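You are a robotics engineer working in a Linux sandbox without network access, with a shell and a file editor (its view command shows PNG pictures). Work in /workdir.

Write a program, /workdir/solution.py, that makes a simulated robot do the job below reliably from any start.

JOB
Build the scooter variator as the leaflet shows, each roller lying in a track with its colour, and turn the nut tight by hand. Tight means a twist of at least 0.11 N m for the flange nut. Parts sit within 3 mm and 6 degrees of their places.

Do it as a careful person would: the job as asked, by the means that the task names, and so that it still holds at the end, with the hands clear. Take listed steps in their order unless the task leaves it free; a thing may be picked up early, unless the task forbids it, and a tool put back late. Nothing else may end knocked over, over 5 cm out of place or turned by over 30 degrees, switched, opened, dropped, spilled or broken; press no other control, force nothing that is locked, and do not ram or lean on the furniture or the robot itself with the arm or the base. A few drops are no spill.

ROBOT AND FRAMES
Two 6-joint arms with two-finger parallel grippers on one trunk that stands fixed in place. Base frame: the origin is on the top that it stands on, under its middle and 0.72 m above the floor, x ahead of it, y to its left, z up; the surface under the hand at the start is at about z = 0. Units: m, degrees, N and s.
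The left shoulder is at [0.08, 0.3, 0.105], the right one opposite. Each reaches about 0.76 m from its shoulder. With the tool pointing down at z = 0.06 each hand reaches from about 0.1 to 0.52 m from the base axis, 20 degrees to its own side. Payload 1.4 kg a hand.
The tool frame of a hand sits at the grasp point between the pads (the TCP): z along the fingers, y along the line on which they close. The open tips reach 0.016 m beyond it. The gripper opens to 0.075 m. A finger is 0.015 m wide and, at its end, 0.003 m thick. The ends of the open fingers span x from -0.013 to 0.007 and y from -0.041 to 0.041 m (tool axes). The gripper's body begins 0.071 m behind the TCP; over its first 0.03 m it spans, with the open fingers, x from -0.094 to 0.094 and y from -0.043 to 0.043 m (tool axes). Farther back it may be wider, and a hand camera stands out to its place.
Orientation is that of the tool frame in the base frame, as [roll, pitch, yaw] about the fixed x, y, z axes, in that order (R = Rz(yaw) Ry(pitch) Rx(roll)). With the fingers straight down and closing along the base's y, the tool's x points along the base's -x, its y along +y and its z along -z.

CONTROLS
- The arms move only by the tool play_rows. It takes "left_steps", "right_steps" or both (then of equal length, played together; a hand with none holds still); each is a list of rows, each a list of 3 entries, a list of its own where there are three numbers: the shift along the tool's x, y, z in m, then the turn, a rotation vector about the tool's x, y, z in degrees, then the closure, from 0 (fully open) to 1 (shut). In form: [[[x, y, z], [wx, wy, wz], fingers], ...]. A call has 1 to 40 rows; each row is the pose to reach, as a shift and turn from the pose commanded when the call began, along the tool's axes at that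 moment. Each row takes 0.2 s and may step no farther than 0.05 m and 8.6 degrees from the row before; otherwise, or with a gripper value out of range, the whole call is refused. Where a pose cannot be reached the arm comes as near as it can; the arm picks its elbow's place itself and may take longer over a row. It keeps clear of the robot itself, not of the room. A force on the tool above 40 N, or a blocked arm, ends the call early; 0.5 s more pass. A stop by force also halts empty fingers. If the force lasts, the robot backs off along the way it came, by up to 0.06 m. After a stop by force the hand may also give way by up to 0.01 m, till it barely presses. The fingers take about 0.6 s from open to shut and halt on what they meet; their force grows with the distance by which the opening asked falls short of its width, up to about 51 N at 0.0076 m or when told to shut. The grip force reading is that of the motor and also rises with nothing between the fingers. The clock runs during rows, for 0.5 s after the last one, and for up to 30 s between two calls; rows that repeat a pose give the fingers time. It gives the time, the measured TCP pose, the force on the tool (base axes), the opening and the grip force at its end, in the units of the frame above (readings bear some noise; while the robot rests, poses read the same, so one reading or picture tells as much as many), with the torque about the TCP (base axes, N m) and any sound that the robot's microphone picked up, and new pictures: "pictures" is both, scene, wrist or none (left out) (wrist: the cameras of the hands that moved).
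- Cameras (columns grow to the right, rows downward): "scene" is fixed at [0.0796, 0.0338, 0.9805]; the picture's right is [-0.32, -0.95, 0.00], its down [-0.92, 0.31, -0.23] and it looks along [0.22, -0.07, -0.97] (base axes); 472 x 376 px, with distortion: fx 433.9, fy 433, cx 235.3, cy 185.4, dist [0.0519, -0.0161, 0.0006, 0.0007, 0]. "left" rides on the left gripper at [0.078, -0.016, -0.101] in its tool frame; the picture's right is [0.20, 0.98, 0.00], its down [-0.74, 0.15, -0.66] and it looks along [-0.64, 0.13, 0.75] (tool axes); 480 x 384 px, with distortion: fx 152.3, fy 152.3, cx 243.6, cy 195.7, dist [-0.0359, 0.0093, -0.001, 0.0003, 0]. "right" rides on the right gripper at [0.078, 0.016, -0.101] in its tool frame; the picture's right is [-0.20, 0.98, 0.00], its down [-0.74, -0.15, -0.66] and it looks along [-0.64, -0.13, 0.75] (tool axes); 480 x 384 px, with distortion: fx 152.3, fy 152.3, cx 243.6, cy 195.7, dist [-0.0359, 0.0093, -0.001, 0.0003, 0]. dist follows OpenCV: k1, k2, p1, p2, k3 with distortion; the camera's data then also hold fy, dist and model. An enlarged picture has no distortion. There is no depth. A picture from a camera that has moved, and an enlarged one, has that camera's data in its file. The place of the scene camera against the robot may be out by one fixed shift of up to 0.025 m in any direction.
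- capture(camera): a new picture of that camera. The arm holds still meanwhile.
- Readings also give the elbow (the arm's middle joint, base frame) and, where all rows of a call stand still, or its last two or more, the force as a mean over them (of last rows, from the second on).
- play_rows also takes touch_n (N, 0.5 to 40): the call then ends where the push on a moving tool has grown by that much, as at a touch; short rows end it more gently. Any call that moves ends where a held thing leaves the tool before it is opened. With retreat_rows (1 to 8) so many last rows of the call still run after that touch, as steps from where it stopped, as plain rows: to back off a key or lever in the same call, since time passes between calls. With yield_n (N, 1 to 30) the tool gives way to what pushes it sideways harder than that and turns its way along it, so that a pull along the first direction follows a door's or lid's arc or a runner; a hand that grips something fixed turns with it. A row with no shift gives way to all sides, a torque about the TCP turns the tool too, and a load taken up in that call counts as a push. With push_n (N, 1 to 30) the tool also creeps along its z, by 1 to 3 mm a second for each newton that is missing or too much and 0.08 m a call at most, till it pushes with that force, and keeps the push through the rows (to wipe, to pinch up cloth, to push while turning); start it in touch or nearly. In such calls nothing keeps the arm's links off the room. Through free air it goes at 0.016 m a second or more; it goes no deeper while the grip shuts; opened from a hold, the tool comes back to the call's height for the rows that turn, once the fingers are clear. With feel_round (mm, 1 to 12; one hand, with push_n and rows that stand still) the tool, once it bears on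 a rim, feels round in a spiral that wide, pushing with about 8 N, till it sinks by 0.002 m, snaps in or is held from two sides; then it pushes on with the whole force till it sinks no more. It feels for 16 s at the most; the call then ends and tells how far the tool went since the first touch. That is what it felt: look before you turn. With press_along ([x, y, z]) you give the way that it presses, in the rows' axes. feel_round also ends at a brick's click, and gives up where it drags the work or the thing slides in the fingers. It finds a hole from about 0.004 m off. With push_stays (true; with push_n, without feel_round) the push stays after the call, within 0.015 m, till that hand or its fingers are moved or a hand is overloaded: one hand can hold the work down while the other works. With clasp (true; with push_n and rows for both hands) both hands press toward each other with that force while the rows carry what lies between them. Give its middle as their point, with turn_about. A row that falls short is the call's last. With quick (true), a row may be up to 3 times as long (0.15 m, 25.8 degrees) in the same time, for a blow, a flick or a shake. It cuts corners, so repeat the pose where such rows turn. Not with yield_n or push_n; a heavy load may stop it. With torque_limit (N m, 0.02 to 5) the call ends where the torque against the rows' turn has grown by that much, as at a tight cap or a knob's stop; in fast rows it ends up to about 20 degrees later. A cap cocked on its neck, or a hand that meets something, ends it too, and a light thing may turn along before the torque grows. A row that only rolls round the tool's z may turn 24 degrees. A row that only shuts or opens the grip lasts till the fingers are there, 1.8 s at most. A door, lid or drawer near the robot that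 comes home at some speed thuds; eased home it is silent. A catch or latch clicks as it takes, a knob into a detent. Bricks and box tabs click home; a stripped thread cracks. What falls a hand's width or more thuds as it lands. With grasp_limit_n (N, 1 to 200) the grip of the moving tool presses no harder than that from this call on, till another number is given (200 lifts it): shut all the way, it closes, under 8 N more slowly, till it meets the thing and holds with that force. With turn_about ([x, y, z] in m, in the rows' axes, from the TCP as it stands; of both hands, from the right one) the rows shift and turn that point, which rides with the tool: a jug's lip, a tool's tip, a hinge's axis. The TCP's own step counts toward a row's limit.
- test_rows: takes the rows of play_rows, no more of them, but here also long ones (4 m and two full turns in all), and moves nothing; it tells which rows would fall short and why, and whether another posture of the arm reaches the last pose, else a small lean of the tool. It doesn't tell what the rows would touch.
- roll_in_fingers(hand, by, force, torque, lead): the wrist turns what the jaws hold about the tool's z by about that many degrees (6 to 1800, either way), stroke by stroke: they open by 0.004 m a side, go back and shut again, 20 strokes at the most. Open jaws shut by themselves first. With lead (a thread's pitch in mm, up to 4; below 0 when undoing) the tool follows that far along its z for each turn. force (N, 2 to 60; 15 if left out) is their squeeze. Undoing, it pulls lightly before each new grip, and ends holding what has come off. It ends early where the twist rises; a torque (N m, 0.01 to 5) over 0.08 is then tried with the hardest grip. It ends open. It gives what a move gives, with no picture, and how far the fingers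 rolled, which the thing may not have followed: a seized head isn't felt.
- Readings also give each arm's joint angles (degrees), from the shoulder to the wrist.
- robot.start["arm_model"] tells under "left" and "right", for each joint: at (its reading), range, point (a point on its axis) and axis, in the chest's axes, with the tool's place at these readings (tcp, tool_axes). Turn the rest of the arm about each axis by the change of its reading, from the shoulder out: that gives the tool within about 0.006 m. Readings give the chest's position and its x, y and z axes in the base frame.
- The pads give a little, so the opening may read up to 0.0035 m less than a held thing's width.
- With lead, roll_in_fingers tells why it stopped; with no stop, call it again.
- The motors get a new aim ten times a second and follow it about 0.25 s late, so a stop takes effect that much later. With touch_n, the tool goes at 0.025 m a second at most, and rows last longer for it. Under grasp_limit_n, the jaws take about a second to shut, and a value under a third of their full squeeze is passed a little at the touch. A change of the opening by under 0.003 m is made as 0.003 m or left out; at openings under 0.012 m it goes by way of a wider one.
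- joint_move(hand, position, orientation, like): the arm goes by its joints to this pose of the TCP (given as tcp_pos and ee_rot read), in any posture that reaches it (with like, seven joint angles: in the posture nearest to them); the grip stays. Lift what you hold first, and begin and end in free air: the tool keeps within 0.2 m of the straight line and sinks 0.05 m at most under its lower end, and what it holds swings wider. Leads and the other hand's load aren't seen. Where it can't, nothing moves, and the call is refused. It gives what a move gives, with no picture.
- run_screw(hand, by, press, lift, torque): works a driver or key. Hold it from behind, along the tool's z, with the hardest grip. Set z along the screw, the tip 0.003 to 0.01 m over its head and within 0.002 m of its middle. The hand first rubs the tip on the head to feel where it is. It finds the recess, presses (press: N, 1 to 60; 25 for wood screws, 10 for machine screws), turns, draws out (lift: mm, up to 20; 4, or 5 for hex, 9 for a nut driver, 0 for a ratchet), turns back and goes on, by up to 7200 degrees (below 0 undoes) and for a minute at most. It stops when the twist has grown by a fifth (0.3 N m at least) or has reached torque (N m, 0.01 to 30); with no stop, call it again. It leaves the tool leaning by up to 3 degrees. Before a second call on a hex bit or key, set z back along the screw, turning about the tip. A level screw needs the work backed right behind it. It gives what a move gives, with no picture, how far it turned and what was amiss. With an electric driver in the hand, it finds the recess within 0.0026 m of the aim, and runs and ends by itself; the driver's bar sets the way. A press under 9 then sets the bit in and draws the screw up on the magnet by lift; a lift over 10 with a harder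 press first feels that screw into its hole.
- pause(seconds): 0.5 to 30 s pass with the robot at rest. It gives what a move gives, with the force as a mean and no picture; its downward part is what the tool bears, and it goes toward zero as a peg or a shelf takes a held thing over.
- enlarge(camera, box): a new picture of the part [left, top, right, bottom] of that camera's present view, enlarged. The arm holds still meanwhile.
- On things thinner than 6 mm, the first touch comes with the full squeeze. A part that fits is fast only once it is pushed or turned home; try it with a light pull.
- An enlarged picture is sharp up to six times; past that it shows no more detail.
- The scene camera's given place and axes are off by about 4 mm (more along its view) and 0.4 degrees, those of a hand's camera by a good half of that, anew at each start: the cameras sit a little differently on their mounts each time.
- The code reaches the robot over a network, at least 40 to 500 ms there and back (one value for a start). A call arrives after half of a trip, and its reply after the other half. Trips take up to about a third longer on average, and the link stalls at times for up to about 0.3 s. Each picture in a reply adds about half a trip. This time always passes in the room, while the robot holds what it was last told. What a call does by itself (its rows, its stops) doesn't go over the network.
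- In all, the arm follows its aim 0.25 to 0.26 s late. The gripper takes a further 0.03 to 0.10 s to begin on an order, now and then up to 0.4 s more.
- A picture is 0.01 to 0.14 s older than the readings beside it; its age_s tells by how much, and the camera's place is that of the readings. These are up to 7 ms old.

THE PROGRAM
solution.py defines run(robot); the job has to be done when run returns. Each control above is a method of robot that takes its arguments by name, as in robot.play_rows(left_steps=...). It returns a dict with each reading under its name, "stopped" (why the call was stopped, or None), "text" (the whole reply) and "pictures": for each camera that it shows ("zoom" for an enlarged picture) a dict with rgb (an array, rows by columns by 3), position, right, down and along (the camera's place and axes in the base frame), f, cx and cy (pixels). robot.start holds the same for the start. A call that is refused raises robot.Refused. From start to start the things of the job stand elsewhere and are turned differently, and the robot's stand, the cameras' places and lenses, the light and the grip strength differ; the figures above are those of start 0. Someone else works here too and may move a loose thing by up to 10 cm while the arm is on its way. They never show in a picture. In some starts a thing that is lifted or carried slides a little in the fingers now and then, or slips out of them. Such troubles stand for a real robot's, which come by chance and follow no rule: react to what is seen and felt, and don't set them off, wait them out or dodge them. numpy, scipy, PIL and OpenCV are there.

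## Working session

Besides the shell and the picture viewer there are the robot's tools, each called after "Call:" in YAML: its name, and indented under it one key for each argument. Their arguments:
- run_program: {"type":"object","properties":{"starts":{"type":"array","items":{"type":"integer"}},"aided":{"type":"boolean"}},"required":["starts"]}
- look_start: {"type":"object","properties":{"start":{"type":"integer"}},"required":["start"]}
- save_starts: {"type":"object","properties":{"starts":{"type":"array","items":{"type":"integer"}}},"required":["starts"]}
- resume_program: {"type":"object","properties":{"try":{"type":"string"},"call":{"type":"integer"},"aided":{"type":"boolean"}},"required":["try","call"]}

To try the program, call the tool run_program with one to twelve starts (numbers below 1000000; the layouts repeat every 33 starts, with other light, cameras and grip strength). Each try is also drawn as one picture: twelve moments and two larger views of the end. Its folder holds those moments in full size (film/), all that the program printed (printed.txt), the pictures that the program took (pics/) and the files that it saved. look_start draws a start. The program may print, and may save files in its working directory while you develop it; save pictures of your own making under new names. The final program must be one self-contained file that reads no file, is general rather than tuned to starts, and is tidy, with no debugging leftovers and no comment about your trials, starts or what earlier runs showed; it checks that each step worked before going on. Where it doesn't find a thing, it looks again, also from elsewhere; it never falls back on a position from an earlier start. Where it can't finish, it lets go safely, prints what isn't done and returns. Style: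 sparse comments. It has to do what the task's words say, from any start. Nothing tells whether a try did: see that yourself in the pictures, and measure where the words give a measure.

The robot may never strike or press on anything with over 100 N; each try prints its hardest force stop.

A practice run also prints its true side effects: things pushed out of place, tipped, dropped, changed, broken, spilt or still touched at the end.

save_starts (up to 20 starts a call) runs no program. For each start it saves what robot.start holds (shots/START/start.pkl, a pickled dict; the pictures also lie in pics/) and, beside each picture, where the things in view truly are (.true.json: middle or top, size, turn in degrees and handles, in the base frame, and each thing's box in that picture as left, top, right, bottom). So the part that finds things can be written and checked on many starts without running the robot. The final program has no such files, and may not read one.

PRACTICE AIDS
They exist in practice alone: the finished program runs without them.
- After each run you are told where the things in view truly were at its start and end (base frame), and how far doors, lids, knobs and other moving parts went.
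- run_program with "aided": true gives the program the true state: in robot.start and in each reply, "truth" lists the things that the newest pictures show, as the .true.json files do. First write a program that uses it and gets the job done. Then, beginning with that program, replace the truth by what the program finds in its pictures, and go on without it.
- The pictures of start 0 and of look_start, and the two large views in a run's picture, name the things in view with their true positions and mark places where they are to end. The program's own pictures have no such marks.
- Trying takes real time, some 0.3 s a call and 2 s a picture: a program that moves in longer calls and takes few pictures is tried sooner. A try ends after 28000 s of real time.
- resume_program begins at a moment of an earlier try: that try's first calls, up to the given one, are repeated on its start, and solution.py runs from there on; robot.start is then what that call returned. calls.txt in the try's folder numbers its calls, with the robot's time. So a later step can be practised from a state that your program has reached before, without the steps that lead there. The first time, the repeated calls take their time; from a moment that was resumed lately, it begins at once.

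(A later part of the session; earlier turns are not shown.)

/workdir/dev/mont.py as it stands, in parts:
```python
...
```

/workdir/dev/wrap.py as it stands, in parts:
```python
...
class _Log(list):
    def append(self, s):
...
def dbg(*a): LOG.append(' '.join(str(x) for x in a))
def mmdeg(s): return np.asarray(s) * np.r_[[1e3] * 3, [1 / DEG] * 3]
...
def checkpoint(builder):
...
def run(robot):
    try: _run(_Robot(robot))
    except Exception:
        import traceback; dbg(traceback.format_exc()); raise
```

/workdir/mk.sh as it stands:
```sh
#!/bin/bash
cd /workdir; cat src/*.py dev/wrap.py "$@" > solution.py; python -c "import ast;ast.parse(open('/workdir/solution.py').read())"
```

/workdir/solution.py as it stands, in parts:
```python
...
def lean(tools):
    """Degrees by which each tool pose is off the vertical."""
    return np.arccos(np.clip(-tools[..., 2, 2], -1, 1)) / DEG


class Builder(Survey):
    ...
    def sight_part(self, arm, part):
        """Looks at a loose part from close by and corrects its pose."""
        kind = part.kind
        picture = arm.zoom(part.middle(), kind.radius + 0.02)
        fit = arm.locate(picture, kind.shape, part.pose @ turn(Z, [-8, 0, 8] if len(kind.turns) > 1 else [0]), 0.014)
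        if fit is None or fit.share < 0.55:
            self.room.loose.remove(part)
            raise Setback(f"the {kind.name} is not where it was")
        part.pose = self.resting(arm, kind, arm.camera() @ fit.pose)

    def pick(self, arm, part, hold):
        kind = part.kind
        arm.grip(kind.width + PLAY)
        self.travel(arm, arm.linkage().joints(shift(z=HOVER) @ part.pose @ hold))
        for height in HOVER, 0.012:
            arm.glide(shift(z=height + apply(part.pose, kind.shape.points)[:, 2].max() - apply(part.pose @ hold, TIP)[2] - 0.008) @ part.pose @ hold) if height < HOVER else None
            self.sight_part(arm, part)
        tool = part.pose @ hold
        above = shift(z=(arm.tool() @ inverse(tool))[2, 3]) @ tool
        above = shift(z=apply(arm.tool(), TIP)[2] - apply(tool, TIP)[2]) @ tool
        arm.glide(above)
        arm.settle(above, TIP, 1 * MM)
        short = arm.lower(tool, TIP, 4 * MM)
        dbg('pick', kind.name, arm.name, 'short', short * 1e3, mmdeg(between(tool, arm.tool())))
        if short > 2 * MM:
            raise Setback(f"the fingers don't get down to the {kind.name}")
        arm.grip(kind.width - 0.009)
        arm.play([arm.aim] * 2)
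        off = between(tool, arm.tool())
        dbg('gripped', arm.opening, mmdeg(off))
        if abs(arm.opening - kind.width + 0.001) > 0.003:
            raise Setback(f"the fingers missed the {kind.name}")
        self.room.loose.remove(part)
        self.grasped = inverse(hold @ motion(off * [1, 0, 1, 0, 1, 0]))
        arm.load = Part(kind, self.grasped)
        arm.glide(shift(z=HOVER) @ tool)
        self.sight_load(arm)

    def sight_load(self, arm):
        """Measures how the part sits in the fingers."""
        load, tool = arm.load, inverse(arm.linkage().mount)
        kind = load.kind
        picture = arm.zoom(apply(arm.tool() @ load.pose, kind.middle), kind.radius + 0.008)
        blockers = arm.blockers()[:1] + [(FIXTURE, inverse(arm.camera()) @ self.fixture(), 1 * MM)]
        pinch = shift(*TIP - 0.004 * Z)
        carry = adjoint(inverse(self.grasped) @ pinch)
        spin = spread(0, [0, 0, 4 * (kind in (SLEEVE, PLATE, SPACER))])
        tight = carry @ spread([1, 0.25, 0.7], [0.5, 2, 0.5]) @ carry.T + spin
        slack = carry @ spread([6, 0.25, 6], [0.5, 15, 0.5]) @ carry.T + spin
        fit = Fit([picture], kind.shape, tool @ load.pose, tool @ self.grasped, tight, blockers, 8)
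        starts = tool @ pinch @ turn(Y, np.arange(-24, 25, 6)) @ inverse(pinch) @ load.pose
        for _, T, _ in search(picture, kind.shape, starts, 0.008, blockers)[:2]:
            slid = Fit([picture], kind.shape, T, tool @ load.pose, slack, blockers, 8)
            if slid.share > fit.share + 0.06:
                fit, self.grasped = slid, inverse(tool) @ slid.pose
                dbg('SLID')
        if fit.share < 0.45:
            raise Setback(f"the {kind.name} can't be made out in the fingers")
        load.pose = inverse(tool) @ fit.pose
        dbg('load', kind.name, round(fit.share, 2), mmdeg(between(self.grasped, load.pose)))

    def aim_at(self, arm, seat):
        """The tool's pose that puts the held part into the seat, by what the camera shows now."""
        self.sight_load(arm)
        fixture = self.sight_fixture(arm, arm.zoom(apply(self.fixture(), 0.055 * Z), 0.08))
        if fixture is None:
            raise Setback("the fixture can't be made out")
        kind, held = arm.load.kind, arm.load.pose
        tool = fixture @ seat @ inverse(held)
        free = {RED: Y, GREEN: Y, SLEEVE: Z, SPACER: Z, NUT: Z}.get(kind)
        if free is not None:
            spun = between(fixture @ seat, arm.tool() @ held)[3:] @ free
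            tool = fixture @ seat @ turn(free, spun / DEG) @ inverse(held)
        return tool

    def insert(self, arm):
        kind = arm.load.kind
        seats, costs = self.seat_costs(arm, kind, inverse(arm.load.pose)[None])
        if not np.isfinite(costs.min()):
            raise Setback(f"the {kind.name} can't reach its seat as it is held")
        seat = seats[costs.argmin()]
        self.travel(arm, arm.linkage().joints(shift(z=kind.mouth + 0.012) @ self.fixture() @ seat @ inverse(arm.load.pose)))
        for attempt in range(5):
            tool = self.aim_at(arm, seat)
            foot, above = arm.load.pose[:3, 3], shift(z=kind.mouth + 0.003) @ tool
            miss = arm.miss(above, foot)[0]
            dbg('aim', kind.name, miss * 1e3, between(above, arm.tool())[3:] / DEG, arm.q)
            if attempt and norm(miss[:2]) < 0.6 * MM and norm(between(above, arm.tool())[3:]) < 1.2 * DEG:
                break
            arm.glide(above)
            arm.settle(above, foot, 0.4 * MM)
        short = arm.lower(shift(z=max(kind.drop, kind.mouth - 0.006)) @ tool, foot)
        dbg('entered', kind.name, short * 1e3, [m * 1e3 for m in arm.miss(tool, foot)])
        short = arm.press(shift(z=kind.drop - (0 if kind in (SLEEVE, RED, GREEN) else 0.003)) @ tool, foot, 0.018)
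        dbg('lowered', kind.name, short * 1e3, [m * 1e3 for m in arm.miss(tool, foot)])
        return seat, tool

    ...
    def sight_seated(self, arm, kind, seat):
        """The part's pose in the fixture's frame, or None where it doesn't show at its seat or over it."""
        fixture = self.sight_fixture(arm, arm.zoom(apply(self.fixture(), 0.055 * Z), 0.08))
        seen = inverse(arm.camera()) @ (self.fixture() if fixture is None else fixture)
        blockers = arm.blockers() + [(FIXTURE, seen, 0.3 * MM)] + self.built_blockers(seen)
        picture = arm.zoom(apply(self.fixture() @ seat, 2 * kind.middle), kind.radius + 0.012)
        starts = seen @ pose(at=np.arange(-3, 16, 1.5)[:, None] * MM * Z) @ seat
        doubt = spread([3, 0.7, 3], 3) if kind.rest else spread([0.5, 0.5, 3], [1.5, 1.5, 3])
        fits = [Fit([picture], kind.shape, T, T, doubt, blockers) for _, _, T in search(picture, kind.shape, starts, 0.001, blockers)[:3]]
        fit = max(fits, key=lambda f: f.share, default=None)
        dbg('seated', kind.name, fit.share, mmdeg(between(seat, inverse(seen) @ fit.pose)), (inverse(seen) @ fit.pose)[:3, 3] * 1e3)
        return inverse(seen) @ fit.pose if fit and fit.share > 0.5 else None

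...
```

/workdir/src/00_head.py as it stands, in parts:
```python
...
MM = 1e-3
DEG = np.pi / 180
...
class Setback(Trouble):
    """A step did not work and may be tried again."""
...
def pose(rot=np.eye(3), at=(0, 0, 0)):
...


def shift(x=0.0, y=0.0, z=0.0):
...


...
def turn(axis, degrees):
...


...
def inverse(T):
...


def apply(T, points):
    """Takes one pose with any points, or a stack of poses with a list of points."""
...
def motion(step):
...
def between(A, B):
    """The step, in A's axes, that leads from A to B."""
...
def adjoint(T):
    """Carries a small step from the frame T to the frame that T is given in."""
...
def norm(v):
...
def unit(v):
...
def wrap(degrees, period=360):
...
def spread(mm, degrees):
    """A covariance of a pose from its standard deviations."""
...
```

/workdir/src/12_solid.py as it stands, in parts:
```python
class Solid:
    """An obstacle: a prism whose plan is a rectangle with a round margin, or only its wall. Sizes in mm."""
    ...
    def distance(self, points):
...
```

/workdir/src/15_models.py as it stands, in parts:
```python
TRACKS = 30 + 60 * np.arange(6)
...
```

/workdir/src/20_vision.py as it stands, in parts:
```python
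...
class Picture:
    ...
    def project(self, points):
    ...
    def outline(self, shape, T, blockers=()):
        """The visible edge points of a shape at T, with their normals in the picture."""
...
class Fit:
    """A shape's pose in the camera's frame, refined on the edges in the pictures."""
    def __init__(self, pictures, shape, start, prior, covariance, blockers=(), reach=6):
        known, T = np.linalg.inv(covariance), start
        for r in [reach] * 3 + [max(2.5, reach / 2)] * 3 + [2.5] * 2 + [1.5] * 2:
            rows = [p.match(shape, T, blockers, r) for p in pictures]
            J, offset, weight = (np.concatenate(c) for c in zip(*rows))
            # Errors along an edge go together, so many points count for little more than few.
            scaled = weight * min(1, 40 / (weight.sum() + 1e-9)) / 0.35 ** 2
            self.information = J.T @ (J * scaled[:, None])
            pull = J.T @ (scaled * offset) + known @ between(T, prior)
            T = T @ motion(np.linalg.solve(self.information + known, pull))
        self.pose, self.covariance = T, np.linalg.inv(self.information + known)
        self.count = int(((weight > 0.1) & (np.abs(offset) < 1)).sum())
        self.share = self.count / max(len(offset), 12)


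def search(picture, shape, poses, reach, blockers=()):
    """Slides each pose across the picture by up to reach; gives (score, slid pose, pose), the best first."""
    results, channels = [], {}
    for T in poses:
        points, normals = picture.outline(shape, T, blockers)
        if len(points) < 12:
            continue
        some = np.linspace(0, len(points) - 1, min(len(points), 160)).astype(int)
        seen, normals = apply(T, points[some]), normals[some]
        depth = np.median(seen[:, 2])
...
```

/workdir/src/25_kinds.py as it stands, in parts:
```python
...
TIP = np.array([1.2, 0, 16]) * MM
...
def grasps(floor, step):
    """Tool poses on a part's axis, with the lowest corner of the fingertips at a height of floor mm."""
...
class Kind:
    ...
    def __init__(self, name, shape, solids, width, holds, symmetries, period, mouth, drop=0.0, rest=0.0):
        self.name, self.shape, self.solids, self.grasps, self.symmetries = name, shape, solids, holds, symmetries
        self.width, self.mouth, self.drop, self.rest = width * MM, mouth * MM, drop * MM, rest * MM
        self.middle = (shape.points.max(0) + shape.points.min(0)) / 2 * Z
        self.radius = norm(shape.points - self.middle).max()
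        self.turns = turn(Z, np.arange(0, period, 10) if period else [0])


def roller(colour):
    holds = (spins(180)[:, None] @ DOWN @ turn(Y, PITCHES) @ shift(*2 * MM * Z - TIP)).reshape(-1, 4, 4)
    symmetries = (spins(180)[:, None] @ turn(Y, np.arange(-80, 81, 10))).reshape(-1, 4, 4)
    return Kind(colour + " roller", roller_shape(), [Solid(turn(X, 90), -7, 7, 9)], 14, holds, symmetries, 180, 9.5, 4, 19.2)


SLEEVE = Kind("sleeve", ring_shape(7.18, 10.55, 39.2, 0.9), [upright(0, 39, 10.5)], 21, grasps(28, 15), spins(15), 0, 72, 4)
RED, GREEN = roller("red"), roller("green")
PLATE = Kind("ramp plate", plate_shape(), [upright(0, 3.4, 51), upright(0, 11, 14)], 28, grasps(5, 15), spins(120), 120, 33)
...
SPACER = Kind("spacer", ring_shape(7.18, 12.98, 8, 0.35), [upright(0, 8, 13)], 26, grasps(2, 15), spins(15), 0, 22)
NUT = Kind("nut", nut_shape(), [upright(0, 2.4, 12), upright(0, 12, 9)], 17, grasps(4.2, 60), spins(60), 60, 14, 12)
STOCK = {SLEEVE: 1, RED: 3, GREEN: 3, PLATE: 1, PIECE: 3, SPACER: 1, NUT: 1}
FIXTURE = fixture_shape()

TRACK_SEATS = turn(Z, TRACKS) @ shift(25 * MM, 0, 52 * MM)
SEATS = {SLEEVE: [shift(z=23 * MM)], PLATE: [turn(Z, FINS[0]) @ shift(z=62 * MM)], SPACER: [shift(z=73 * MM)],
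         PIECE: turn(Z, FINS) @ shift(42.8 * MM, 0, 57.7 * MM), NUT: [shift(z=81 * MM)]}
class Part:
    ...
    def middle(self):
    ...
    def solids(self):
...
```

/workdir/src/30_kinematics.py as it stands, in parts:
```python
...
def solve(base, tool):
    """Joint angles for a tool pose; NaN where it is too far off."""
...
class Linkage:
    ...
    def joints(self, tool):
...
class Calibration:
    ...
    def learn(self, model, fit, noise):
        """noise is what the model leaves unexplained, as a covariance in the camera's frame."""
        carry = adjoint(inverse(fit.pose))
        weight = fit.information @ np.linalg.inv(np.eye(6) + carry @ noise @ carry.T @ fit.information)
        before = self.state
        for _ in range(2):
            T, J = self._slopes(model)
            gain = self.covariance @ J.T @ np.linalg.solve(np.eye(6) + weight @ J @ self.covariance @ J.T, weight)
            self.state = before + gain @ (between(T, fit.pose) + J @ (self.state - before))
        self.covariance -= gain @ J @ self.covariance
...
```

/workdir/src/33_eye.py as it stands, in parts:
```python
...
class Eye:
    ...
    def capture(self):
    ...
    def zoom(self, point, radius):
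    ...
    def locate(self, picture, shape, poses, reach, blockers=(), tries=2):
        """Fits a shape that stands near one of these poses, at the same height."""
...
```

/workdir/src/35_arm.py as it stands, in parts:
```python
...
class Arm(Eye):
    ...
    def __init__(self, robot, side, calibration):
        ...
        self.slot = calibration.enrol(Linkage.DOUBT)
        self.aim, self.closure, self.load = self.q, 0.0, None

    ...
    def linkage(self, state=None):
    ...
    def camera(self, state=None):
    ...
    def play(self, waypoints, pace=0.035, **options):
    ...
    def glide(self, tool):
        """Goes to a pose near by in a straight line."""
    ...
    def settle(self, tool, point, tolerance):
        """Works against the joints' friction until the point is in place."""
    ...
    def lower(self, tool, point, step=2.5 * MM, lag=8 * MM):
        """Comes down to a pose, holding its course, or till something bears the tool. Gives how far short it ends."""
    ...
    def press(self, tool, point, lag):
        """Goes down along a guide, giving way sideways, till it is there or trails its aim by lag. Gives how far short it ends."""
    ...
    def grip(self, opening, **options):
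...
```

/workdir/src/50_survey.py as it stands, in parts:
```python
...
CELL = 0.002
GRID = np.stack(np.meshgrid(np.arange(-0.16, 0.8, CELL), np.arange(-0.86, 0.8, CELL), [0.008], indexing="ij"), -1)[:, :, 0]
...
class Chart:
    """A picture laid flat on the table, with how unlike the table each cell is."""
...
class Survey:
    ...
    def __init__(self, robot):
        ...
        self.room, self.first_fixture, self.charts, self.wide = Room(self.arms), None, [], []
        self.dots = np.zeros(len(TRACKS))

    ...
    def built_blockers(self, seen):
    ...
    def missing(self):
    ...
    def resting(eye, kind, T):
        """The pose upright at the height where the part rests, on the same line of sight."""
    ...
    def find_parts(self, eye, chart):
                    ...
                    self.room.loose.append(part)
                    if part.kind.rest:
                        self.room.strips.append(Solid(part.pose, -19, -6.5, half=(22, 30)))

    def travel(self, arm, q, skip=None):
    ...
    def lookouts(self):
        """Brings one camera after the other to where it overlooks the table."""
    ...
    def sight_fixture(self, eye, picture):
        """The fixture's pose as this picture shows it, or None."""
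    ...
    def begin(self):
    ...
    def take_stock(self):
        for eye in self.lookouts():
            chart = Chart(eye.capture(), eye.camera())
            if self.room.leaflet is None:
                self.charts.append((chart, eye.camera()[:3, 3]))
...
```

View /workdir/view/z.png

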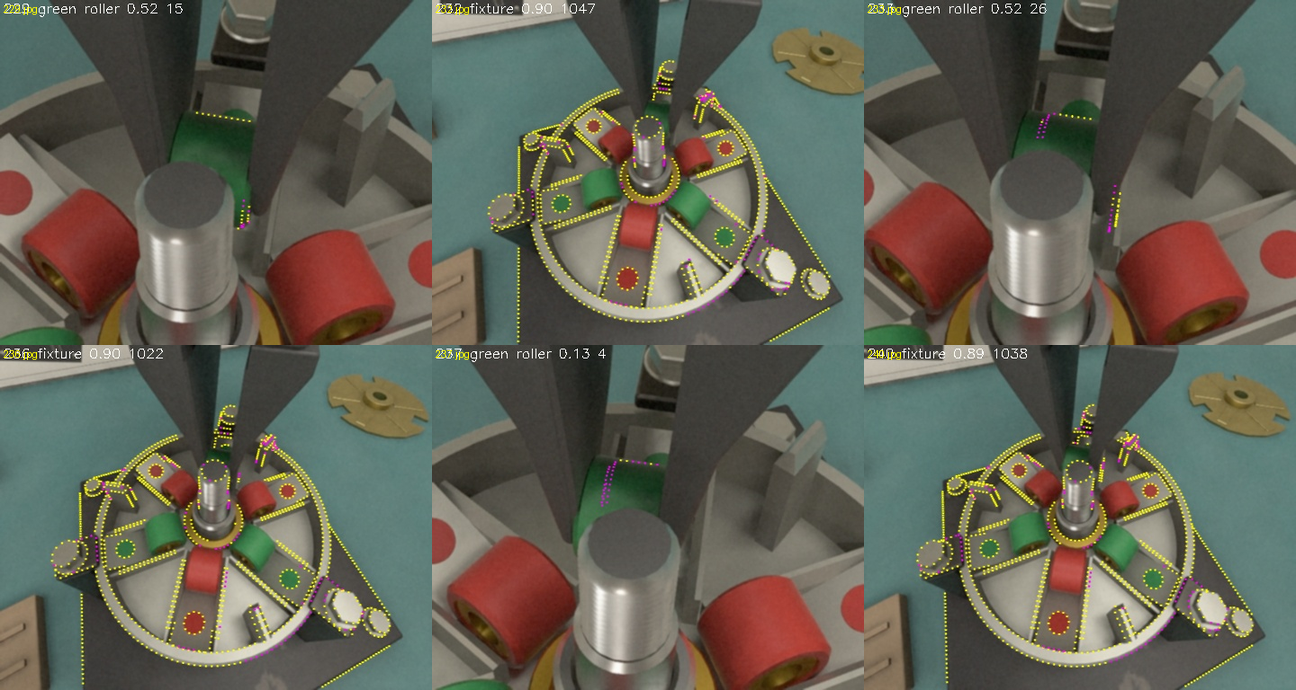

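```bash
cd /workdir && python - <<'EOF'
s=open('/workdir/src/20_vision.py').read()
s=s.replace('''        self.share = self.count / max(len(offset), 12)
''','''        self.share = self.count / max(len(offset), 12)

    def weight(self, noise):
        """What the fit tells, given errors of that covariance which more edges would not reduce."""
        return self.information @ np.linalg.inv(np.eye(6) + noise @ self.information)

    def fused(self, prior, covariance, radius):
        """The likeliest pose of a thing of that radius; its apparent size says little about how far off it is."""
        sight = np.r_[inverse(self.pose)[:3, 3] * 0.1 * MM / radius, 0, 0, 0]
        weight = self.weight(spread(0.15, 0.2 * MM / radius / DEG) + np.outer(sight, sight))
        return prior @ motion(np.linalg.solve(weight + np.linalg.inv(covariance), weight @ between(prior, self.pose)))
''')
open('/workdir/src/20_vision.py','w').write(s)
s=open('/workdir/src/30_kinematics.py').read()
s=s.replace("weight = fit.information @ np.linalg.inv(np.eye(6) + carry @ noise @ carry.T @ fit.information)","weight = fit.weight(carry @ noise @ carry.T)")
open('/workdir/src/30_kinematics.py','w').write(s)

s=open('/workdir/src/25_kinds.py').read()
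s=s.replace("shift(25 * MM, 0, 52 * MM)","shift(25 * MM, 0, 53 * MM)").replace("180, 9.5, 4, 19.2)","180, 8.5, 3.5, 19.2)").replace("SLEEVE: [shift(z=23 * MM)]","SLEEVE: [shift(z=22.8 * MM)]")
s=s.replace('''        self.turns = turn(Z, np.arange(0, period, 10) if period else [0])
''','''        self.turns = turn(Z, np.arange(0, period, 10) if period else [0])
        self.axis = Y if rest else Z * (period == 0)
''')
open('/workdir/src/25_kinds.py','w').write(s)

s=open('/workdir/src/50_survey.py').read()
s=s.replace('''        for eye in self.lookouts():
            chart = Chart(eye.capture(), eye.camera())
''','''        self.room.loose, self.room.strips, self.bare = [], [], np.zeros(GRID.shape[:2], bool)
        for eye in self.lookouts():
            chart = Chart(eye.capture(), eye.camera())
            self.bare |= chart.valid & (chart.odd < 0.3)
''')
s=s.replace("self.dots = np.zeros(len(TRACKS))","self.dots, self.bare = np.zeros(len(TRACKS)), None")
s=s.replace('''                    if part.kind.rest:
                        self.room.strips.append(Solid(part.pose, -19, -6.5, half=(22, 30)))''','''                    if part.kind.rest:
                        self.room.strips.append(Solid(part.pose, -19, -6.5, half=(22, 30)))''')
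open('/workdir/src/50_survey.py','w').write(s)

s=open('/workdir/src/35_arm.py').read()
s=s.replace("self.aim, self.closure, self.load = self.q, 0.0, None","self.aim, self.closure = self.q, 0.0\n        self.load, self.grasped = None, None")
open('/workdir/src/35_arm.py','w').write(s)
EOF
cat > src/60_job.py <<'EOF'



# ---------------------------------------------------------------- handling

HOVER = 0.035
PLAY = 0.011
PINCH = shift(*TIP - 0.004 * Z)


def lean(tools):
    """Degrees by which each tool pose is off the vertical."""
    return np.arccos(np.clip(-tools[..., 2, 2], -1, 1)) / DEG


class Handler(Survey):
    """Takes parts up, keeps track of how they sit in the fingers and lets them go."""

    def table_costs(self, arm, tools, part):
        return self.room.costs(arm, tools, part.kind.width + PLAY, HOVER, part) + lean(tools) / 25

    def sight_part(self, arm, part):
        """Looks at a loose part from close by and corrects its pose."""
        kind = part.kind
        picture = arm.zoom(part.middle(), kind.radius + 0.02)
        fit = arm.locate(picture, kind.shape, part.pose @ turn(Z, [-8, 0, 8] if len(kind.turns) > 1 else [0]), 0.014)
        if fit is None or fit.share < 0.55:
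            raise Setback(f"the {kind.name} is not where it was")
        before, part.pose = part.pose, self.resting(arm, kind, arm.camera() @ fit.pose)
        dbg('table', kind.name, round(fit.share, 2), 'dz %.2f' % ((apply(arm.camera() @ fit.pose, kind.middle) - part.middle())[2] * 1e3), mmdeg(between(before, part.pose)))

    def pick(self, arm, part, hold):
        kind = part.kind
        arm.grip(kind.width + PLAY)
        self.travel(arm, arm.linkage().joints(shift(z=HOVER) @ part.pose @ hold))
        self.sight_part(arm, part)
        if not np.isfinite(self.table_costs(arm, (part.pose @ hold)[None], part)[0]):
            raise Setback(f"the {kind.name} has to be taken another way")
        clear = shift(z=apply(part.pose, kind.shape.points)[:, 2].max() + 0.005 - apply(part.pose @ hold, TIP)[2])
        arm.glide(clear @ part.pose @ hold)
        self.sight_part(arm, part)
        tool = part.pose @ hold
        arm.glide(clear @ tool)
        arm.settle(clear @ tool, TIP, 1 * MM)
        short = arm.lower(tool, TIP, 4 * MM)
        dbg('pick', kind.name, arm.name, 'short %.1f' % (short * 1e3), mmdeg(between(tool, arm.tool())))
        if short > 3 * MM:
            raise Setback(f"the fingers don't get down to the {kind.name}")
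        arm.grip(kind.width - 0.009)
        arm.play([arm.aim] * 2)
        off = between(tool, arm.tool())
        if abs(arm.opening - kind.width + 0.001) > 0.003:
            raise Setback(f"the fingers missed the {kind.name}")
        self.room.loose.remove(part)
        arm.grasped = inverse(hold @ motion(off * [1, 0, 1, 0, 1, 0]))
        arm.load = Part(kind, arm.grasped)
        arm.glide(shift(z=HOVER) @ tool)
        self.sight_load(arm)

    def sight_load(self, arm):
        """Measures how the part sits in the fingers, unless too little of it shows."""
        load, tool = arm.load, inverse(arm.linkage().mount)
        kind = load.kind
        picture = arm.zoom(apply(arm.tool() @ load.pose, kind.middle), kind.radius + 0.008)
        blockers = arm.blockers()[:1]
        whole = len(picture.outline(kind.shape, tool @ load.pose, blockers)[0])
        blockers.append((FIXTURE, inverse(arm.camera()) @ self.fixture(), 1 * MM))
        if len(picture.outline(kind.shape, tool @ load.pose, blockers)[0]) < 0.7 * whole:
            dbg('load hidden')
            return
        carry = adjoint(inverse(arm.grasped) @ PINCH)
        spin = spread(0, [0, 0, 4 * (kind in (SLEEVE, PLATE, SPACER))])
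        tight = carry @ spread([1, 0.2, 0.8], [0.3, 1.5, 0.3]) @ carry.T + spin
        slack = carry @ spread([4, 0.2, 4], [0.3, 12, 0.3]) @ carry.T + spin
        starts = tool @ PINCH @ turn(Y, np.arange(-24, 25, 6)) @ inverse(PINCH) @ load.pose
        starts = [tool @ load.pose] + [T for _, T, _ in search(picture, kind.shape, starts, 0.008, blockers)[:2]]
        fits = [Fit([picture], kind.shape, T, tool @ load.pose, slack, blockers, 8) for T in starts]
        fit = max(fits, key=lambda f: f.count * (1.15 if f is fits[0] else 1))
        if fit.count < 0.4 * whole:
            raise Setback(f"the {kind.name} can't be made out in the fingers")
        held = fit.fused(tool @ arm.grasped, tight, kind.radius)
        points = kind.shape.points
        astray = norm(picture.project(apply(held, points)) - picture.project(apply(fit.pose, points))).mean()
        raw = mmdeg(between(PINCH, inverse(tool) @ fit.pose @ inverse(arm.grasped) @ PINCH))
        eye = unit(apply(tool @ arm.grasped, kind.middle))
        depth = (apply(fit.pose, kind.middle) - apply(tool @ arm.grasped, kind.middle)) @ eye
        load.pose = inverse(tool) @ held
        dbg('load', kind.name, round(fit.share, 2), fit.count, fits.index(fit), 'depth %.2f' % (depth * 1e3), 'astray %.1f' % astray, 'raw', raw,
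            'fused', mmdeg(between(PINCH, load.pose @ inverse(arm.grasped) @ PINCH)))

    def release(self, arm, rise):
        kind, tool = arm.load.kind, arm.tool()
        arm.glide(tool)
        arm.load = None
        arm.grip(kind.width + 0.005)
        arm.glide(shift(z=rise) @ tool)

    def set_down(self, arm, place):
        kind = arm.load.kind
        self.travel(arm, arm.linkage().joints(shift(z=HOVER) @ place @ inverse(arm.load.pose)))
        self.sight_load(arm)
        tool = place @ inverse(arm.load.pose)
        arm.glide(shift(z=0.008) @ tool)
        arm.lower(shift(z=-0.005) @ tool, TIP, lag=7 * MM)
        self.room.loose.append(Part(kind, self.resting(arm, kind, arm.tool() @ arm.load.pose)))
        self.release(arm, HOVER)


# ---------------------------------------------------------------- the job

class Builder(Handler):
    def free_seats(self, kind):
        order = np.argsort(-self.dots)
        seats = TRACK_SEATS[order[:3]] if kind is RED else TRACK_SEATS[order[3:]] if kind is GREEN else SEATS[kind]
        taken = [part.pose[:3, 3] for part in self.room.built if part.kind is kind]
        return np.array([seat for seat in seats if all(norm(seat[:3, 3] - place) > 0.012 for place in taken)])

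    def seat_costs(self, arm, kind, holds):
        """The free seats in all their symmetries, and the cost of each with each grasp."""
        seats = (self.free_seats(kind)[:, None] @ kind.symmetries).reshape(-1, 4, 4)
        tools = shift(z=kind.drop) @ self.fixture() @ seats[:, None] @ holds
        costs = self.room.costs(arm, tools, kind.width + 0.005, kind.rise) + lean(tools) / 25
        return seats, np.where((lean(tools) > 5) & (kind is NUT), np.inf, costs)

    def direct(self, part, onward):
        """The cheapest way from the table to a seat: cost, arm, part, grasp and no stop between."""
        costs = np.array([onward[arm] + self.table_costs(arm, part.pose @ part.kind.grasps, part) for arm in self.arms])
        side, hold = np.unravel_index(costs.argmin(), costs.shape)
        return costs.min(), self.arms[side], part, part.kind.grasps[hold], None

    def free_spots(self, part):
        """Places of bare table, well clear of everything, the nearest to the part's way first."""
        size = 2 * int((part.kind.radius + 0.012) / CELL) + 1
        wide = cv2.erode(self.bare.astype(np.uint8), cv2.getStructuringElement(cv2.MORPH_ELLIPSE, (size, size)))
        spots = GRID[::15, ::15][wide[::15, ::15] > 0]
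        gaps = np.min([solid.distance(spots) for solid in self.room.solids(skip=part, parked=True)], 0)
        spots = spots[(gaps > part.kind.radius + 0.025) & (spots[:, 0] > 0.1)] * [1, 1, 0]
        way = norm(spots - part.middle()) + 2 * norm(spots - self.fixture()[:3, 3])
        return spots[np.argsort(way)]

    def relay(self, part, onward):
        """A way by a stop on the table, where the part is taken anew."""
        kind, best = part.kind, (np.inf,)
        taking = {arm: self.table_costs(arm, part.pose @ kind.grasps, part) for arm in self.arms}
        for spot in self.free_spots(part)[:60:2]:
            for place in shift(*spot) @ kind.turns[::3]:
                self.room.loose.remove(part)
                rest = self.direct(Part(kind, place), onward)[0]
                self.room.loose.append(part)
                for arm in self.arms:
                    holds = np.isfinite(taking[arm])
                    if rest < best[0] and holds.any():
                        places = place @ kind.symmetries
                        costs = self.table_costs(arm, places[:, None] @ kind.grasps[holds], part) + taking[arm][holds]
                        i, j = np.unravel_index(costs.argmin(), costs.shape)
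                        if max(rest, costs.min()) < best[0]:
                            best = max(rest, costs.min()), arm, part, kind.grasps[holds][j], places[i]
            if best[0] < 4:
                break
        return best

    def plan(self, kind):
        parts = [part for part in self.room.loose if part.kind is kind]
        onward = {arm: self.seat_costs(arm, kind, kind.grasps)[1].min(0) for arm in self.arms}
        best = min((self.direct(part, onward) for part in parts), key=lambda way: way[0])
        if best[0] > 6:
            best = min([best] + [self.relay(part, onward) for part in parts[:1]], key=lambda way: way[0] + 2 * (way is not best))
        if not np.isfinite(best[0]):
            raise Setback(f"the {kind.name} is out of reach")
        dbg('plan', kind.name, '%.1f' % best[0], best[1].name, 'lean', lean(best[2].pose @ best[3]).round(), 'relay', best[4] is not None and best[4][:2, 3])
        return best[1:]

    def look_at_fixture(self, arm):
        fixture = self.sight_fixture(arm, arm.zoom(apply(self.fixture(), 0.055 * Z), 0.08))
        if fixture is None:
            raise Setback("the fixture can't be made out")
        return fixture

    def aim_at(self, arm, seat):
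        """The tool's pose that puts the held part into the seat, by what the camera shows now."""
        self.sight_load(arm)
        goal, held, axis = self.look_at_fixture(arm) @ seat, arm.load.pose, arm.load.kind.axis
        return goal @ turn(axis, between(goal, arm.tool() @ held)[3:] @ axis / DEG) @ inverse(held)

    def insert(self, arm):
        kind = arm.load.kind
        seats, costs = self.seat_costs(arm, kind, inverse(arm.load.pose)[None])
        if not np.isfinite(costs.min()):
            raise Setback(f"the {kind.name} can't reach its seat as it is held")
        seat = seats[costs.argmin()]
        self.travel(arm, arm.linkage().joints(shift(z=kind.drop + kind.rise) @ self.fixture() @ seat @ inverse(arm.load.pose)))
        for attempt in range(4):
            tool = self.aim_at(arm, seat)
            foot, above = arm.load.pose[:3, 3], shift(z=kind.mouth + 0.003) @ tool
            miss = arm.miss(above, foot)[0]
            dbg('aim', kind.name, miss * 1e3, between(above, arm.tool())[3:] / DEG, arm.q.round())
            if attempt and norm(miss[:2]) < 0.7 * MM and norm(between(above, arm.tool())[3:]) < 1.5 * DEG:
                break
            arm.glide(above)
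            arm.settle(above, foot, 0.4 * MM)
        if kind is NUT:
            self.tool = tool
            checkpoint(self)
        short = arm.lower(shift(z=max(kind.drop, kind.mouth - 0.006)) @ tool, foot)
        dbg('entered', kind.name, '%.1f' % (short * 1e3), *[m * 1e3 for m in arm.miss(tool, foot)])
        short = arm.press(shift(z=kind.drop or -0.003) @ tool, foot, 0.018)
        dbg('lowered', kind.name, '%.1f' % (short * 1e3), *[m * 1e3 for m in arm.miss(tool, foot)])
        return seat, tool

    def sight_seated(self, arm, kind, seat):
        """The part's pose in the fixture's frame, or None where it doesn't show at its seat or over it."""
        seen = inverse(arm.camera()) @ self.look_at_fixture(arm)
        blockers = arm.blockers() + [(FIXTURE, seen, 0.3 * MM)] + self.built_blockers(seen)
        picture = arm.zoom(apply(self.fixture() @ seat, 2 * kind.middle), kind.radius + 0.012)
        starts = seen @ pose(at=np.arange(-3, 16, 1.5)[:, None] * MM * Z) @ seat
        doubt = spread([3, 0.7, 3], 3) if kind.rest else spread([0.5, 0.5, 3], [1.5, 1.5, 3])
        fits = [Fit([picture], kind.shape, T, T, doubt, blockers) for _, _, T in search(picture, kind.shape, starts, 0.001, blockers)[:3]]
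        fit = max(fits, key=lambda f: f.share, default=None)
        if fit: dbg('seated', kind.name, round(fit.share, 2), fit.count, mmdeg(between(seat, inverse(seen) @ fit.pose)), (inverse(seen) @ fit.pose)[:3, 3] * 1e3)
        return inverse(seen) @ fit.pose if fit and fit.share > 0.5 else None

    def install(self, kind):
        for _ in range(4):
            arm, part, hold, stop = self.plan(kind)
            self.pick(arm, part, hold)
            checkpoint(self)
            if stop is None:
                break
            self.set_down(arm, stop)
        seat, tool = self.insert(arm)
        if kind is NUT:
            return self.tighten(arm, tool)
        self.release(arm, kind.rise if kind is not SLEEVE else 0.03)
        self.sight_seated(arm, kind, seat)
        self.room.built.append(Part(kind, seat))

    def tighten(self, arm, tool):
        self.tool = tool


def run(robot):
    builder = Builder(robot)
    builder.begin()
    dbg('dots', builder.dots, [k.name for k in builder.missing()])
    for kind, count in STOCK.items():
        for _ in range(count):
            builder.install(kind)
            checkpoint(builder)
EOF
python - <<'EOF'
s=open('/workdir/src/25_kinds.py').read()
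s=s.replace('''        self.middle = (shape''','''        self.rise = max(self.mouth - self.drop + 0.01, 0.02)
        self.middle = (shape''')
open('/workdir/src/25_kinds.py','w').write(s)
s=open('/workdir/dev/wrap.py').read()
s=s.replace("def _run_dummy","")
s=s.replace('''    except Exception:
        import traceback; dbg(traceback.format_exc()); raise''','''    except Exception as e:
        import traceback; dbg(traceback.format_exc()); print('FAILED', repr(e))''')
open('/workdir/dev/wrap.py','w').write(s)
EOF
./mk.sh
```

```text
(no output)
```

Call:
run_program:
  starts: [0,1,3,5]

```text
start 0: the program ran to its end; ended at 700 s after 720 calls; force stops 0; side effects: va nut is still touched; picture: runs/016_start0/film.png
truly, at the start (base frame, m): long steel sleeve middle [0.471, -0.087, 0.019], turned -13.0 degrees; red roller middle [0.264, 0.239, 0.019], turned -172.0 degrees; red roller middle [0.271, 0.184, 0.019], turned -172.0 degrees; red roller middle [0.279, 0.13, 0.019], turned -172.0 degrees; green roller middle [0.375, 0.282, 0.019], turned -161.0 degrees; green roller middle [0.392, 0.23, 0.019], turned -161.0 degrees; green roller middle [0.41, 0.178, 0.019], turned -161.0 degrees; notched ramp plate middle [0.375, -0.215, 0.006], turned -62.0 degrees; white slide piece middle [0.147, -0.196, 0.009], turned 174.0 degrees; white slide piece middle [0.282, -0.248, 0.009], turned -9.0 degrees; white slide piece middle [0.364, -0.331, 0.009], turned 41.0 degrees; short black spacer middle [0.108, -0.102, 0.004], turned -96.0 degrees; flange nut middle [0.168, -0.154, 0.006], turned -143.0 degrees; grooved roller strip middle [0.392, 0.23, 0.006], turned -71.0 degrees; grooved roller strip middle [0.271, 0.184, 0.006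], turned -82.0 degrees; belt spray can middle [0.675, 0.5, 0.095], turned -65.0 degrees
truly, at the end (base frame, m): long steel sleeve middle [0.295, 0.0, 0.043], turned 1.0 degrees; red roller middle [0.316, 0.012, 0.053], turned 29.0 degrees; red roller middle [0.274, 0.012, 0.053], turned 150.0 degrees; red roller middle [0.295, -0.025, 0.053], turned -91.0 degrees; green roller middle [0.274, -0.012, 0.053], turned -150.0 degrees; green roller middle [0.295, 0.024, 0.053], turned 90.0 degrees; green roller middle [0.315, -0.012, 0.053], turned -30.0 degrees; notched ramp plate middle [0.295, 0.0, 0.068], turned 149.0 degrees; white slide piece middle [0.253, 0.0, 0.067], turned 180.0 degrees; white slide piece middle [0.316, -0.037, 0.067], turned -60.0 degrees; white slide piece middle [0.316, 0.036, 0.067], turned 60.0 degrees; short black spacer middle [0.295, 0.0, 0.078], turned -81.0 degrees; flange nut middle [0.295, 0.0, 0.1], turned 90.0 degrees; grooved roller strip middle [0.271, 0.184, 0.006], turned -82.0 degrees; grooved roller strip middle [0.392, 0.23, 0.006], turned -71.0 degrees; leaflet middle [0.624, 0.0, 0.133], turned -90.0 degrees

start 1: the program ran to its end; ended at 313 s after 304 calls; force stops 0; side effects: va green2 is still touched; picture: runs/016_start1/film.png
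truly, at the start (base frame, m): long steel sleeve middle [0.484, 0.056, 0.019], turned 44.0 degrees; red roller middle [0.161, 0.315, 0.019], turned -177.0 degrees; red roller middle [0.164, 0.26, 0.019], turned -177.0 degrees; red roller middle [0.167, 0.206, 0.019], turned -177.0 degrees; green roller middle [0.336, 0.281, 0.019], turned -152.0 degrees; green roller middle [0.362, 0.232, 0.019], turned -152.0 degrees; green roller middle [0.389, 0.184, 0.019], turned -152.0 degrees; notched ramp plate middle [0.323, -0.174, 0.006], turned -77.0 degrees; white slide piece middle [0.48, 0.139, 0.009], turned 59.0 degrees; white slide piece middle [0.448, 0.013, 0.009], turned 59.0 degrees; white slide piece middle [0.401, 0.117, 0.009], turned -154.0 degrees; short black spacer middle [0.232, -0.301, 0.004], turned -97.0 degrees; flange nut middle [0.102, -0.022, 0.006], turned -133.0 degrees; grooved roller strip middle [0.362, 0.232, 0.006], turned -62.0 degrees; grooved roller strip middle [0.164, 0.26, 0.006], turned -87.0 degrees; leaflet middle [0.619, 0.005, 0.133], turned -88.0 degrees
truly, at the end (base frame, m): long steel sleeve middle [0.295, 0.05, 0.043], turned 27.0 degrees; red roller middle [0.295, 0.025, 0.053], turned -90.0 degrees; red roller middle [0.274, 0.062, 0.053], turned -30.0 degrees; red roller middle [0.316, 0.063, 0.053], turned 30.0 degrees; green roller middle [0.274, 0.038, 0.053], turned -150.0 degrees; green roller middle [0.316, 0.037, 0.079], turned 163.0 degrees; green roller middle [0.389, 0.184, 0.019], turned -152.0 degrees; notched ramp plate middle [0.323, -0.174, 0.006], turned -77.0 degrees; white slide piece middle [0.448, 0.013, 0.009], turned 59.0 degrees; white slide piece middle [0.401, 0.117, 0.009], turned -154.0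 degrees; short black spacer middle [0.232, -0.301, 0.004], turned -97.0 degrees; flange nut middle [0.102, -0.022, 0.006], turned -133.0 degrees; grooved roller strip middle [0.362, 0.232, 0.006], turned -62.0 degrees; grooved roller strip middle [0.164, 0.26, 0.006], turned -87.0 degrees; leaflet middle [0.619, 0.005, 0.133], turned -88.0 degrees
FAILED Setback("the green roller can't be made out in the fingers")

start 3: the program ran to its end; ended at 686 s after 685 calls; force stops 0; side effects: va nut is still touched; picture: runs/016_start3/film.png
truly, at the start (base frame, m): long steel sleeve middle [0.262, -0.176, 0.019], turned 141.0 degrees; red roller middle [0.258, 0.214, 0.019], turned 146.0 degrees; red roller middle [0.227, 0.168, 0.019], turned 146.0 degrees; red roller middle [0.197, 0.123, 0.019], turned 146.0 degrees; green roller middle [0.429, 0.17, 0.019], turned 176.0 degrees; green roller middle [0.426, 0.115, 0.019], turned 176.0 degrees; green roller middle [0.422, 0.06, 0.019], turned 176.0 degrees; notched ramp plate middle [0.342, -0.273, 0.006], turned 98.0 degrees; white slide piece middle [0.138, -0.127, 0.009], turned -83.0 degrees; white slide piece middle [0.405, -0.065, 0.009], turned 27.0 degrees; white slide piece middle [0.435, -0.022, 0.009], turned 49.0 degrees; short black spacer middle [0.185, 0.044, 0.004], turned 96.0 degrees; flange nut middle [0.375, -0.117, 0.006], turned 68.0 degrees; grooved roller strip middle [0.426, 0.115, 0.006], turned -94.0 degrees; grooved roller strip middle [0.227, 0.169, 0.006], turned -124.0 degrees; leaflet middle [0.605, -0.027, 0.133], turned -87.0 degrees
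truly, at the end (base frame, m): long steel sleeve middle [0.295, 0.0, 0.043], turned 110.0 degrees; red roller middle [0.295, -0.024, 0.053], turned -92.0 degrees; red roller middle [0.317, 0.012, 0.053], turned 30.0 degrees; red roller middle [0.274, 0.012, 0.053], turned 151.0 degrees; green roller middle [0.274, -0.012, 0.053], turned 30.0 degrees; green roller middle [0.295, 0.024, 0.053], turned 90.0 degrees; green roller middle [0.317, -0.012, 0.053], turned 150.0 degrees; notched ramp plate middle [0.295, 0.0, 0.068], turned 30.0 degrees; white slide piece middle [0.253, 0.0, 0.067], turned -180.0 degrees; white slide piece middle [0.316, -0.036, 0.067], turned -59.0 degrees; white slide piece middle [0.316, 0.036, 0.067], turned 60.0 degrees; short black spacer middle [0.295, 0.0, 0.078], turned 95.0 degrees; flange nut middle [0.295, 0.0, 0.099], turned 30.0 degrees; grooved roller strip middle [0.426, 0.115, 0.006], turned -94.0 degrees; grooved roller strip middle [0.227, 0.169, 0.006], turned -124.0 degrees; leaflet middle [0.605, -0.027, 0.133], turned -87.0 degrees

start 5: the program ran to its end; ended at 300 s after 260 calls; force stops 0; side effects: va green2 is still touched; picture: runs/016_start5/film.png
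truly, at the start (base frame, m): long steel sleeve middle [0.217, -0.033, 0.019], turned 23.0 degrees; red roller middle [0.223, 0.358, 0.019], turned -147.0 degrees; red roller middle [0.253, 0.312, 0.019], turned -147.0 degrees; red roller middle [0.283, 0.266, 0.019], turned -147.0 degrees; green roller middle [0.385, 0.369, 0.019], turned 179.0 degrees; green roller middle [0.384, 0.314, 0.019], turned 179.0 degrees; green roller middle [0.382, 0.259, 0.019], turned 179.0 degrees; notched ramp plate middle [0.445, -0.114, 0.006], turned -115.0 degrees; white slide piece middle [0.264, 0.011, 0.009], turned -73.0 degrees; white slide piece middle [0.479, 0.166, 0.009], turned 20.0 degrees; white slide piece middle [0.239, -0.294, 0.009], turned -166.0 degrees; short black spacer middle [0.249, -0.163, 0.004], turned -42.0 degrees; flange nut middle [0.471, 0.017, 0.006], turned -130.0 degrees; grooved roller strip middle [0.383, 0.314, 0.006], turned -91.0 degrees; grooved roller strip middle [0.253, 0.312, 0.006], turned -57.0 degrees; leaflet middle [0.624, 0.1, 0.133], turned -90.0 degrees
truly, at the end (base frame, m): long steel sleeve middle [0.295, 0.1, 0.043], turned 39.0 degrees; red roller middle [0.295, 0.076, 0.053], turned 90.0 degrees; red roller middle [0.273, 0.112, 0.053], turned 151.0 degrees; red roller middle [0.316, 0.113, 0.053], turned -150.0 degrees; green roller middle [0.385, 0.369, 0.019], turned 179.0 degrees; green roller middle [0.271, 0.09, 0.077], turned 47.0 degrees; green roller middle [0.382, 0.259, 0.019], turned 179.0 degrees; notched ramp plate middle [0.445, -0.114, 0.006], turned -115.0 degrees; white slide piece middle [0.264, 0.011, 0.009], turned -73.0 degrees; white slide piece middle [0.479, 0.166, 0.009], turned 20.0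 degrees; white slide piece middle [0.239, -0.294, 0.009], turned -166.0 degrees; short black spacer middle [0.249, -0.163, 0.004], turned -42.0 degrees; flange nut middle [0.471, 0.017, 0.006], turned -130.0 degrees; grooved roller strip middle [0.253, 0.312, 0.006], turned -57.0 degrees; grooved roller strip middle [0.383, 0.314, 0.006], turned -91.0 degrees; leaflet middle [0.624, 0.1, 0.133], turned -90.0 degrees
FAILED Setback("the green roller can't be made out in the fingers")
```

```bash
cd /workdir && grep -v '^fit' runs/016_start0/log.txt | cut -c1-190 | sed -n '/plan ramp/,$p' | grep -vE '^(aim|CHECK)' | awk '!(/^load/ && p ~ /^load/){print} {p=$0}' | sed 's/  */ /g'; for s in 1 5; do grep -B4 Traceback runs/016_start$s/log.txt | cut -c1-150; done; ls runs/016_start0/ck runs/016_start3/ck | tr '\n' ' '; python dev/mont.py view/z.png 2 0.9 $(ls runs/016_start1/fits/* | tail -3 | head -1) $(ls runs/016_start5/fits/* | tail -3 | head -1)
```

```text
plan ramp plate 1.9 right lean 0.0 relay False
table ramp plate 0.86 dz -1.10 [ 0.8 -0.55 0. 0. 0. -0.2 ]
table ramp plate 0.83 dz -1.03 [0.43 0.31 0. 0. 0. 0.08]
pick ramp plate right short -0.4 [ 0.55 -0.38 0.42 -0.17 -0.05 -0.2 ]
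load ramp plate 0.83 311 0 depth 1.64 astray 0.2 raw [-1.34 0.07 1.09 0.3 0.14 0.22] fused [-1.22 0.04 0.92 0.17 0.14 0.21]
entered ramp plate 0.0 [ 0.19 -0.08 -27.01] [ -1.43 -1.42 -30.51]
lowered ramp plate 2.6 [-0.82 0.13 0.39] [-0.35 0.02 20.07]
seated ramp plate 0.89 366 [ 0.15 -0.07 -0.36 0.21 0.32 -0.2 ] [ 0.02 -0.16 61.64]
plan slide piece 1.7 right lean 0.0 relay False
table slide piece 0.87 dz -0.75 [ 0.48 0.41 0. 0. 0. -0.64]
table slide piece 0.87 dz -0.90 [-0.35 0.36 0. 0. 0. -0.11]
pick slide piece right short -0.1 [-0.89 0.3 0.08 -0.13 -0.17 -0.15]
load slide piece 0.88 106 0 depth 1.63 astray 0.7 raw [-0.85 0.04 1.34 0.17 -0.93 0.04] fused [-0.4 0.06 0.52 -0.01 -0.77 0.01]
entered slide piece -0.2 [ 0.21 -0.25 -6.31] [ 1.09 -1.47 -4.42]
lowered slide piece 1.0 [ 0.04 -1.39 2.02] [ 0.11 -1.02 21.4 ]
seated slide piece 0.82 86 [-1.47 -0.05 0.52 -0.83 0.23 -0.45] [ 20.62 -35.82 58.22]
plan slide piece 1.9 right lean 0.0 relay False
table slide piece 0.91 dz -1.01 [-1.27 -0.8 0. 0. 0. -0.75]
table slide piece 0.85 dz -0.82 [ 0.09 -0.59 0. 0. 0. 0. ]
pick slide piece right short -0.3 [-0.17 0.65 0.3 0.02 -0.16 0.06]
load slide piece 0.81 103 0 depth 1.04 astray 0.6 raw [-0.69 0.11 0.77 0.22 -0.62 -0.13] fused [-0.42 0.07 0.29 -0.01 -0.52 -0.01]
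entered slide piece -0.0 [ 0.17 -0.27 -6.48] [ 0.93 -1.32 -5.42]
lowered slide piece 0.9 [-1.89 0.04 2.1 ] [-1.23 -0.1 21.44]
seated slide piece 0.91 111 [-1.19 -0.29 -0.48 -0.2 0.39 -0.56] [-41.61 0.29 57.22]
plan slide piece 2.5 right lean 10.0 relay False
table slide piece 0.94 dz -1.21 [ 1.14 0.64 0. 0. 0. -0.54]
table slide piece 0.93 dz -0.51 [0.46 0.16 0. 0. 0. 0.13]
pick slide piece right short 0.4 [-0.44 0.36 -0.29 0.36 0.23 -0.22]
load slide piece 0.79 82 0 depth 1.50 astray 0.6 raw [-0.93 0.04 1.32 -0.39 1.38 0.35] fused [-0.39 0.13 0.59 -0.1 0.97 0.05]
entered slide piece -0.3 [-0.38 0.05 -6.18] [ 0.93 -1.23 -8.6 ]
lowered slide piece 1.4 [-0.83 1.51 1.64] [-0.58 1.12 20.01]
seated slide piece 0.98 116 [-0.89 -0.2 0.08 -0.53 -0.14 -1.29] [21.13 36.19 57.78]
plan spacer 2.2 left lean 0.0 relay False
table spacer 0.93 dz 0.23 [ 1.21 0.23 0. 0. 0. -0. ]
table spacer 0.93 dz -0.31 [-0.07 -0.4 0. 0. 0. -0. ]
pick spacer left short -0.7 [ 0.04 -0.31 0.69 -0.18 0.24 -0.16]
load spacer 0.98 145 0 depth 0.59 astray 0.1 raw [-0.67 0.03 0.25 -0.09 -0.32 0. ] fused [-0.5 0. -0. -0.01 -0.26 0. ]
entered spacer -0.6 [ 0.44 0.02 -15.45] [ 0.82 1.54 -14.39]
lowered spacer 2.7 [-0.77 -0.33 0.31] [-0.47 -0.23 19.45]
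seated spacer 0.77 83 [-0.08 0.22 -0.03 -0.04 0.58 -0. ] [-0.13 0.19 72.97]
plan nut 2.2 left lean 0.0 relay False
table nut 0.84 dz -0.36 [ 1.23 0.06 0. 0. 0. -0.03]
table nut 0.85 dz -0.45 [0.27 0.04 0. 0. 0. 0.19]
pick nut left short -0.4 [-0.3 -0.26 0.45 -0.1 0.13 0.11]
load nut 0.89 108 0 depth -0.30 astray 0.7 raw [-0.11 0.12 -0.42 0.51 0.59 -0.37] fused [-0.17 0.04 -0.26 0.04 0.41 -0.04]
entered nut -0.3 [ -0.02 0.02 -11.67] [ -0.68 0.29 -11.09]
lowered nut -0.3 [ -0.02 0.02 -11.67] [ -0.68 0.29 -11.09]
CHECK calls 302 built 5 cpu 42
fit 173 green roller share 0.77 n 17 moved [ 1.63  0.24 -2.69  0.46 -0.28 -0.12]
fit 174 green roller share 0.77 n 17 moved [ 1.63  0.24 -2.69  0.46 -0.28 -0.12]
fit 175 green roller share 0.77 n 17 moved [ 1.63  0.24 -2.69  0.46 -0.28 -0.11]
Traceback (most recent call last):
CHECK calls 257 built 4 cpu 42
fit 206 green roller share 0.92 n 22 moved [-1.81 -0.32 -3.11  0.17  0.18 -0.2 ]
fit 207 green roller share 0.92 n 22 moved [-1.81 -0.31 -3.11  0.16  0.18 -0.19]
fit 208 green roller share 0.92 n 22 moved [-1.81 -0.31 -3.11  0.16  0.18 -0.19]
Traceback (most recent call last):
runs/016_start0/ck: 112.pkl 128.pkl 145.pkl 161.pkl 195.pkl 212.pkl 233.pkl 249.pkl 302.pkl 319.pkl 345.pkl 362.pkl 389.pkl 406.pkl 446.pkl 462.pkl 507.pkl 523.pkl 567.pkl 583.pkl 635.pkl 652.pkl 694.pkl 708.pkl 717.pkl 720.pkl 79.pkl  runs/016_start3/ck: 123.pkl 139.pkl 157.pkl 174.pkl 202.pkl 217.pkl 233.pkl 249.pkl 271.pkl 287.pkl 315.pkl 332.pkl 374.pkl 390.pkl 430.pkl 446.pkl 493.pkl 509.pkl 539.pkl 557.pkl 598.pkl 613.pkl 649.pkl 664.pkl 680.pkl 685.pkl 89.pkl 
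```

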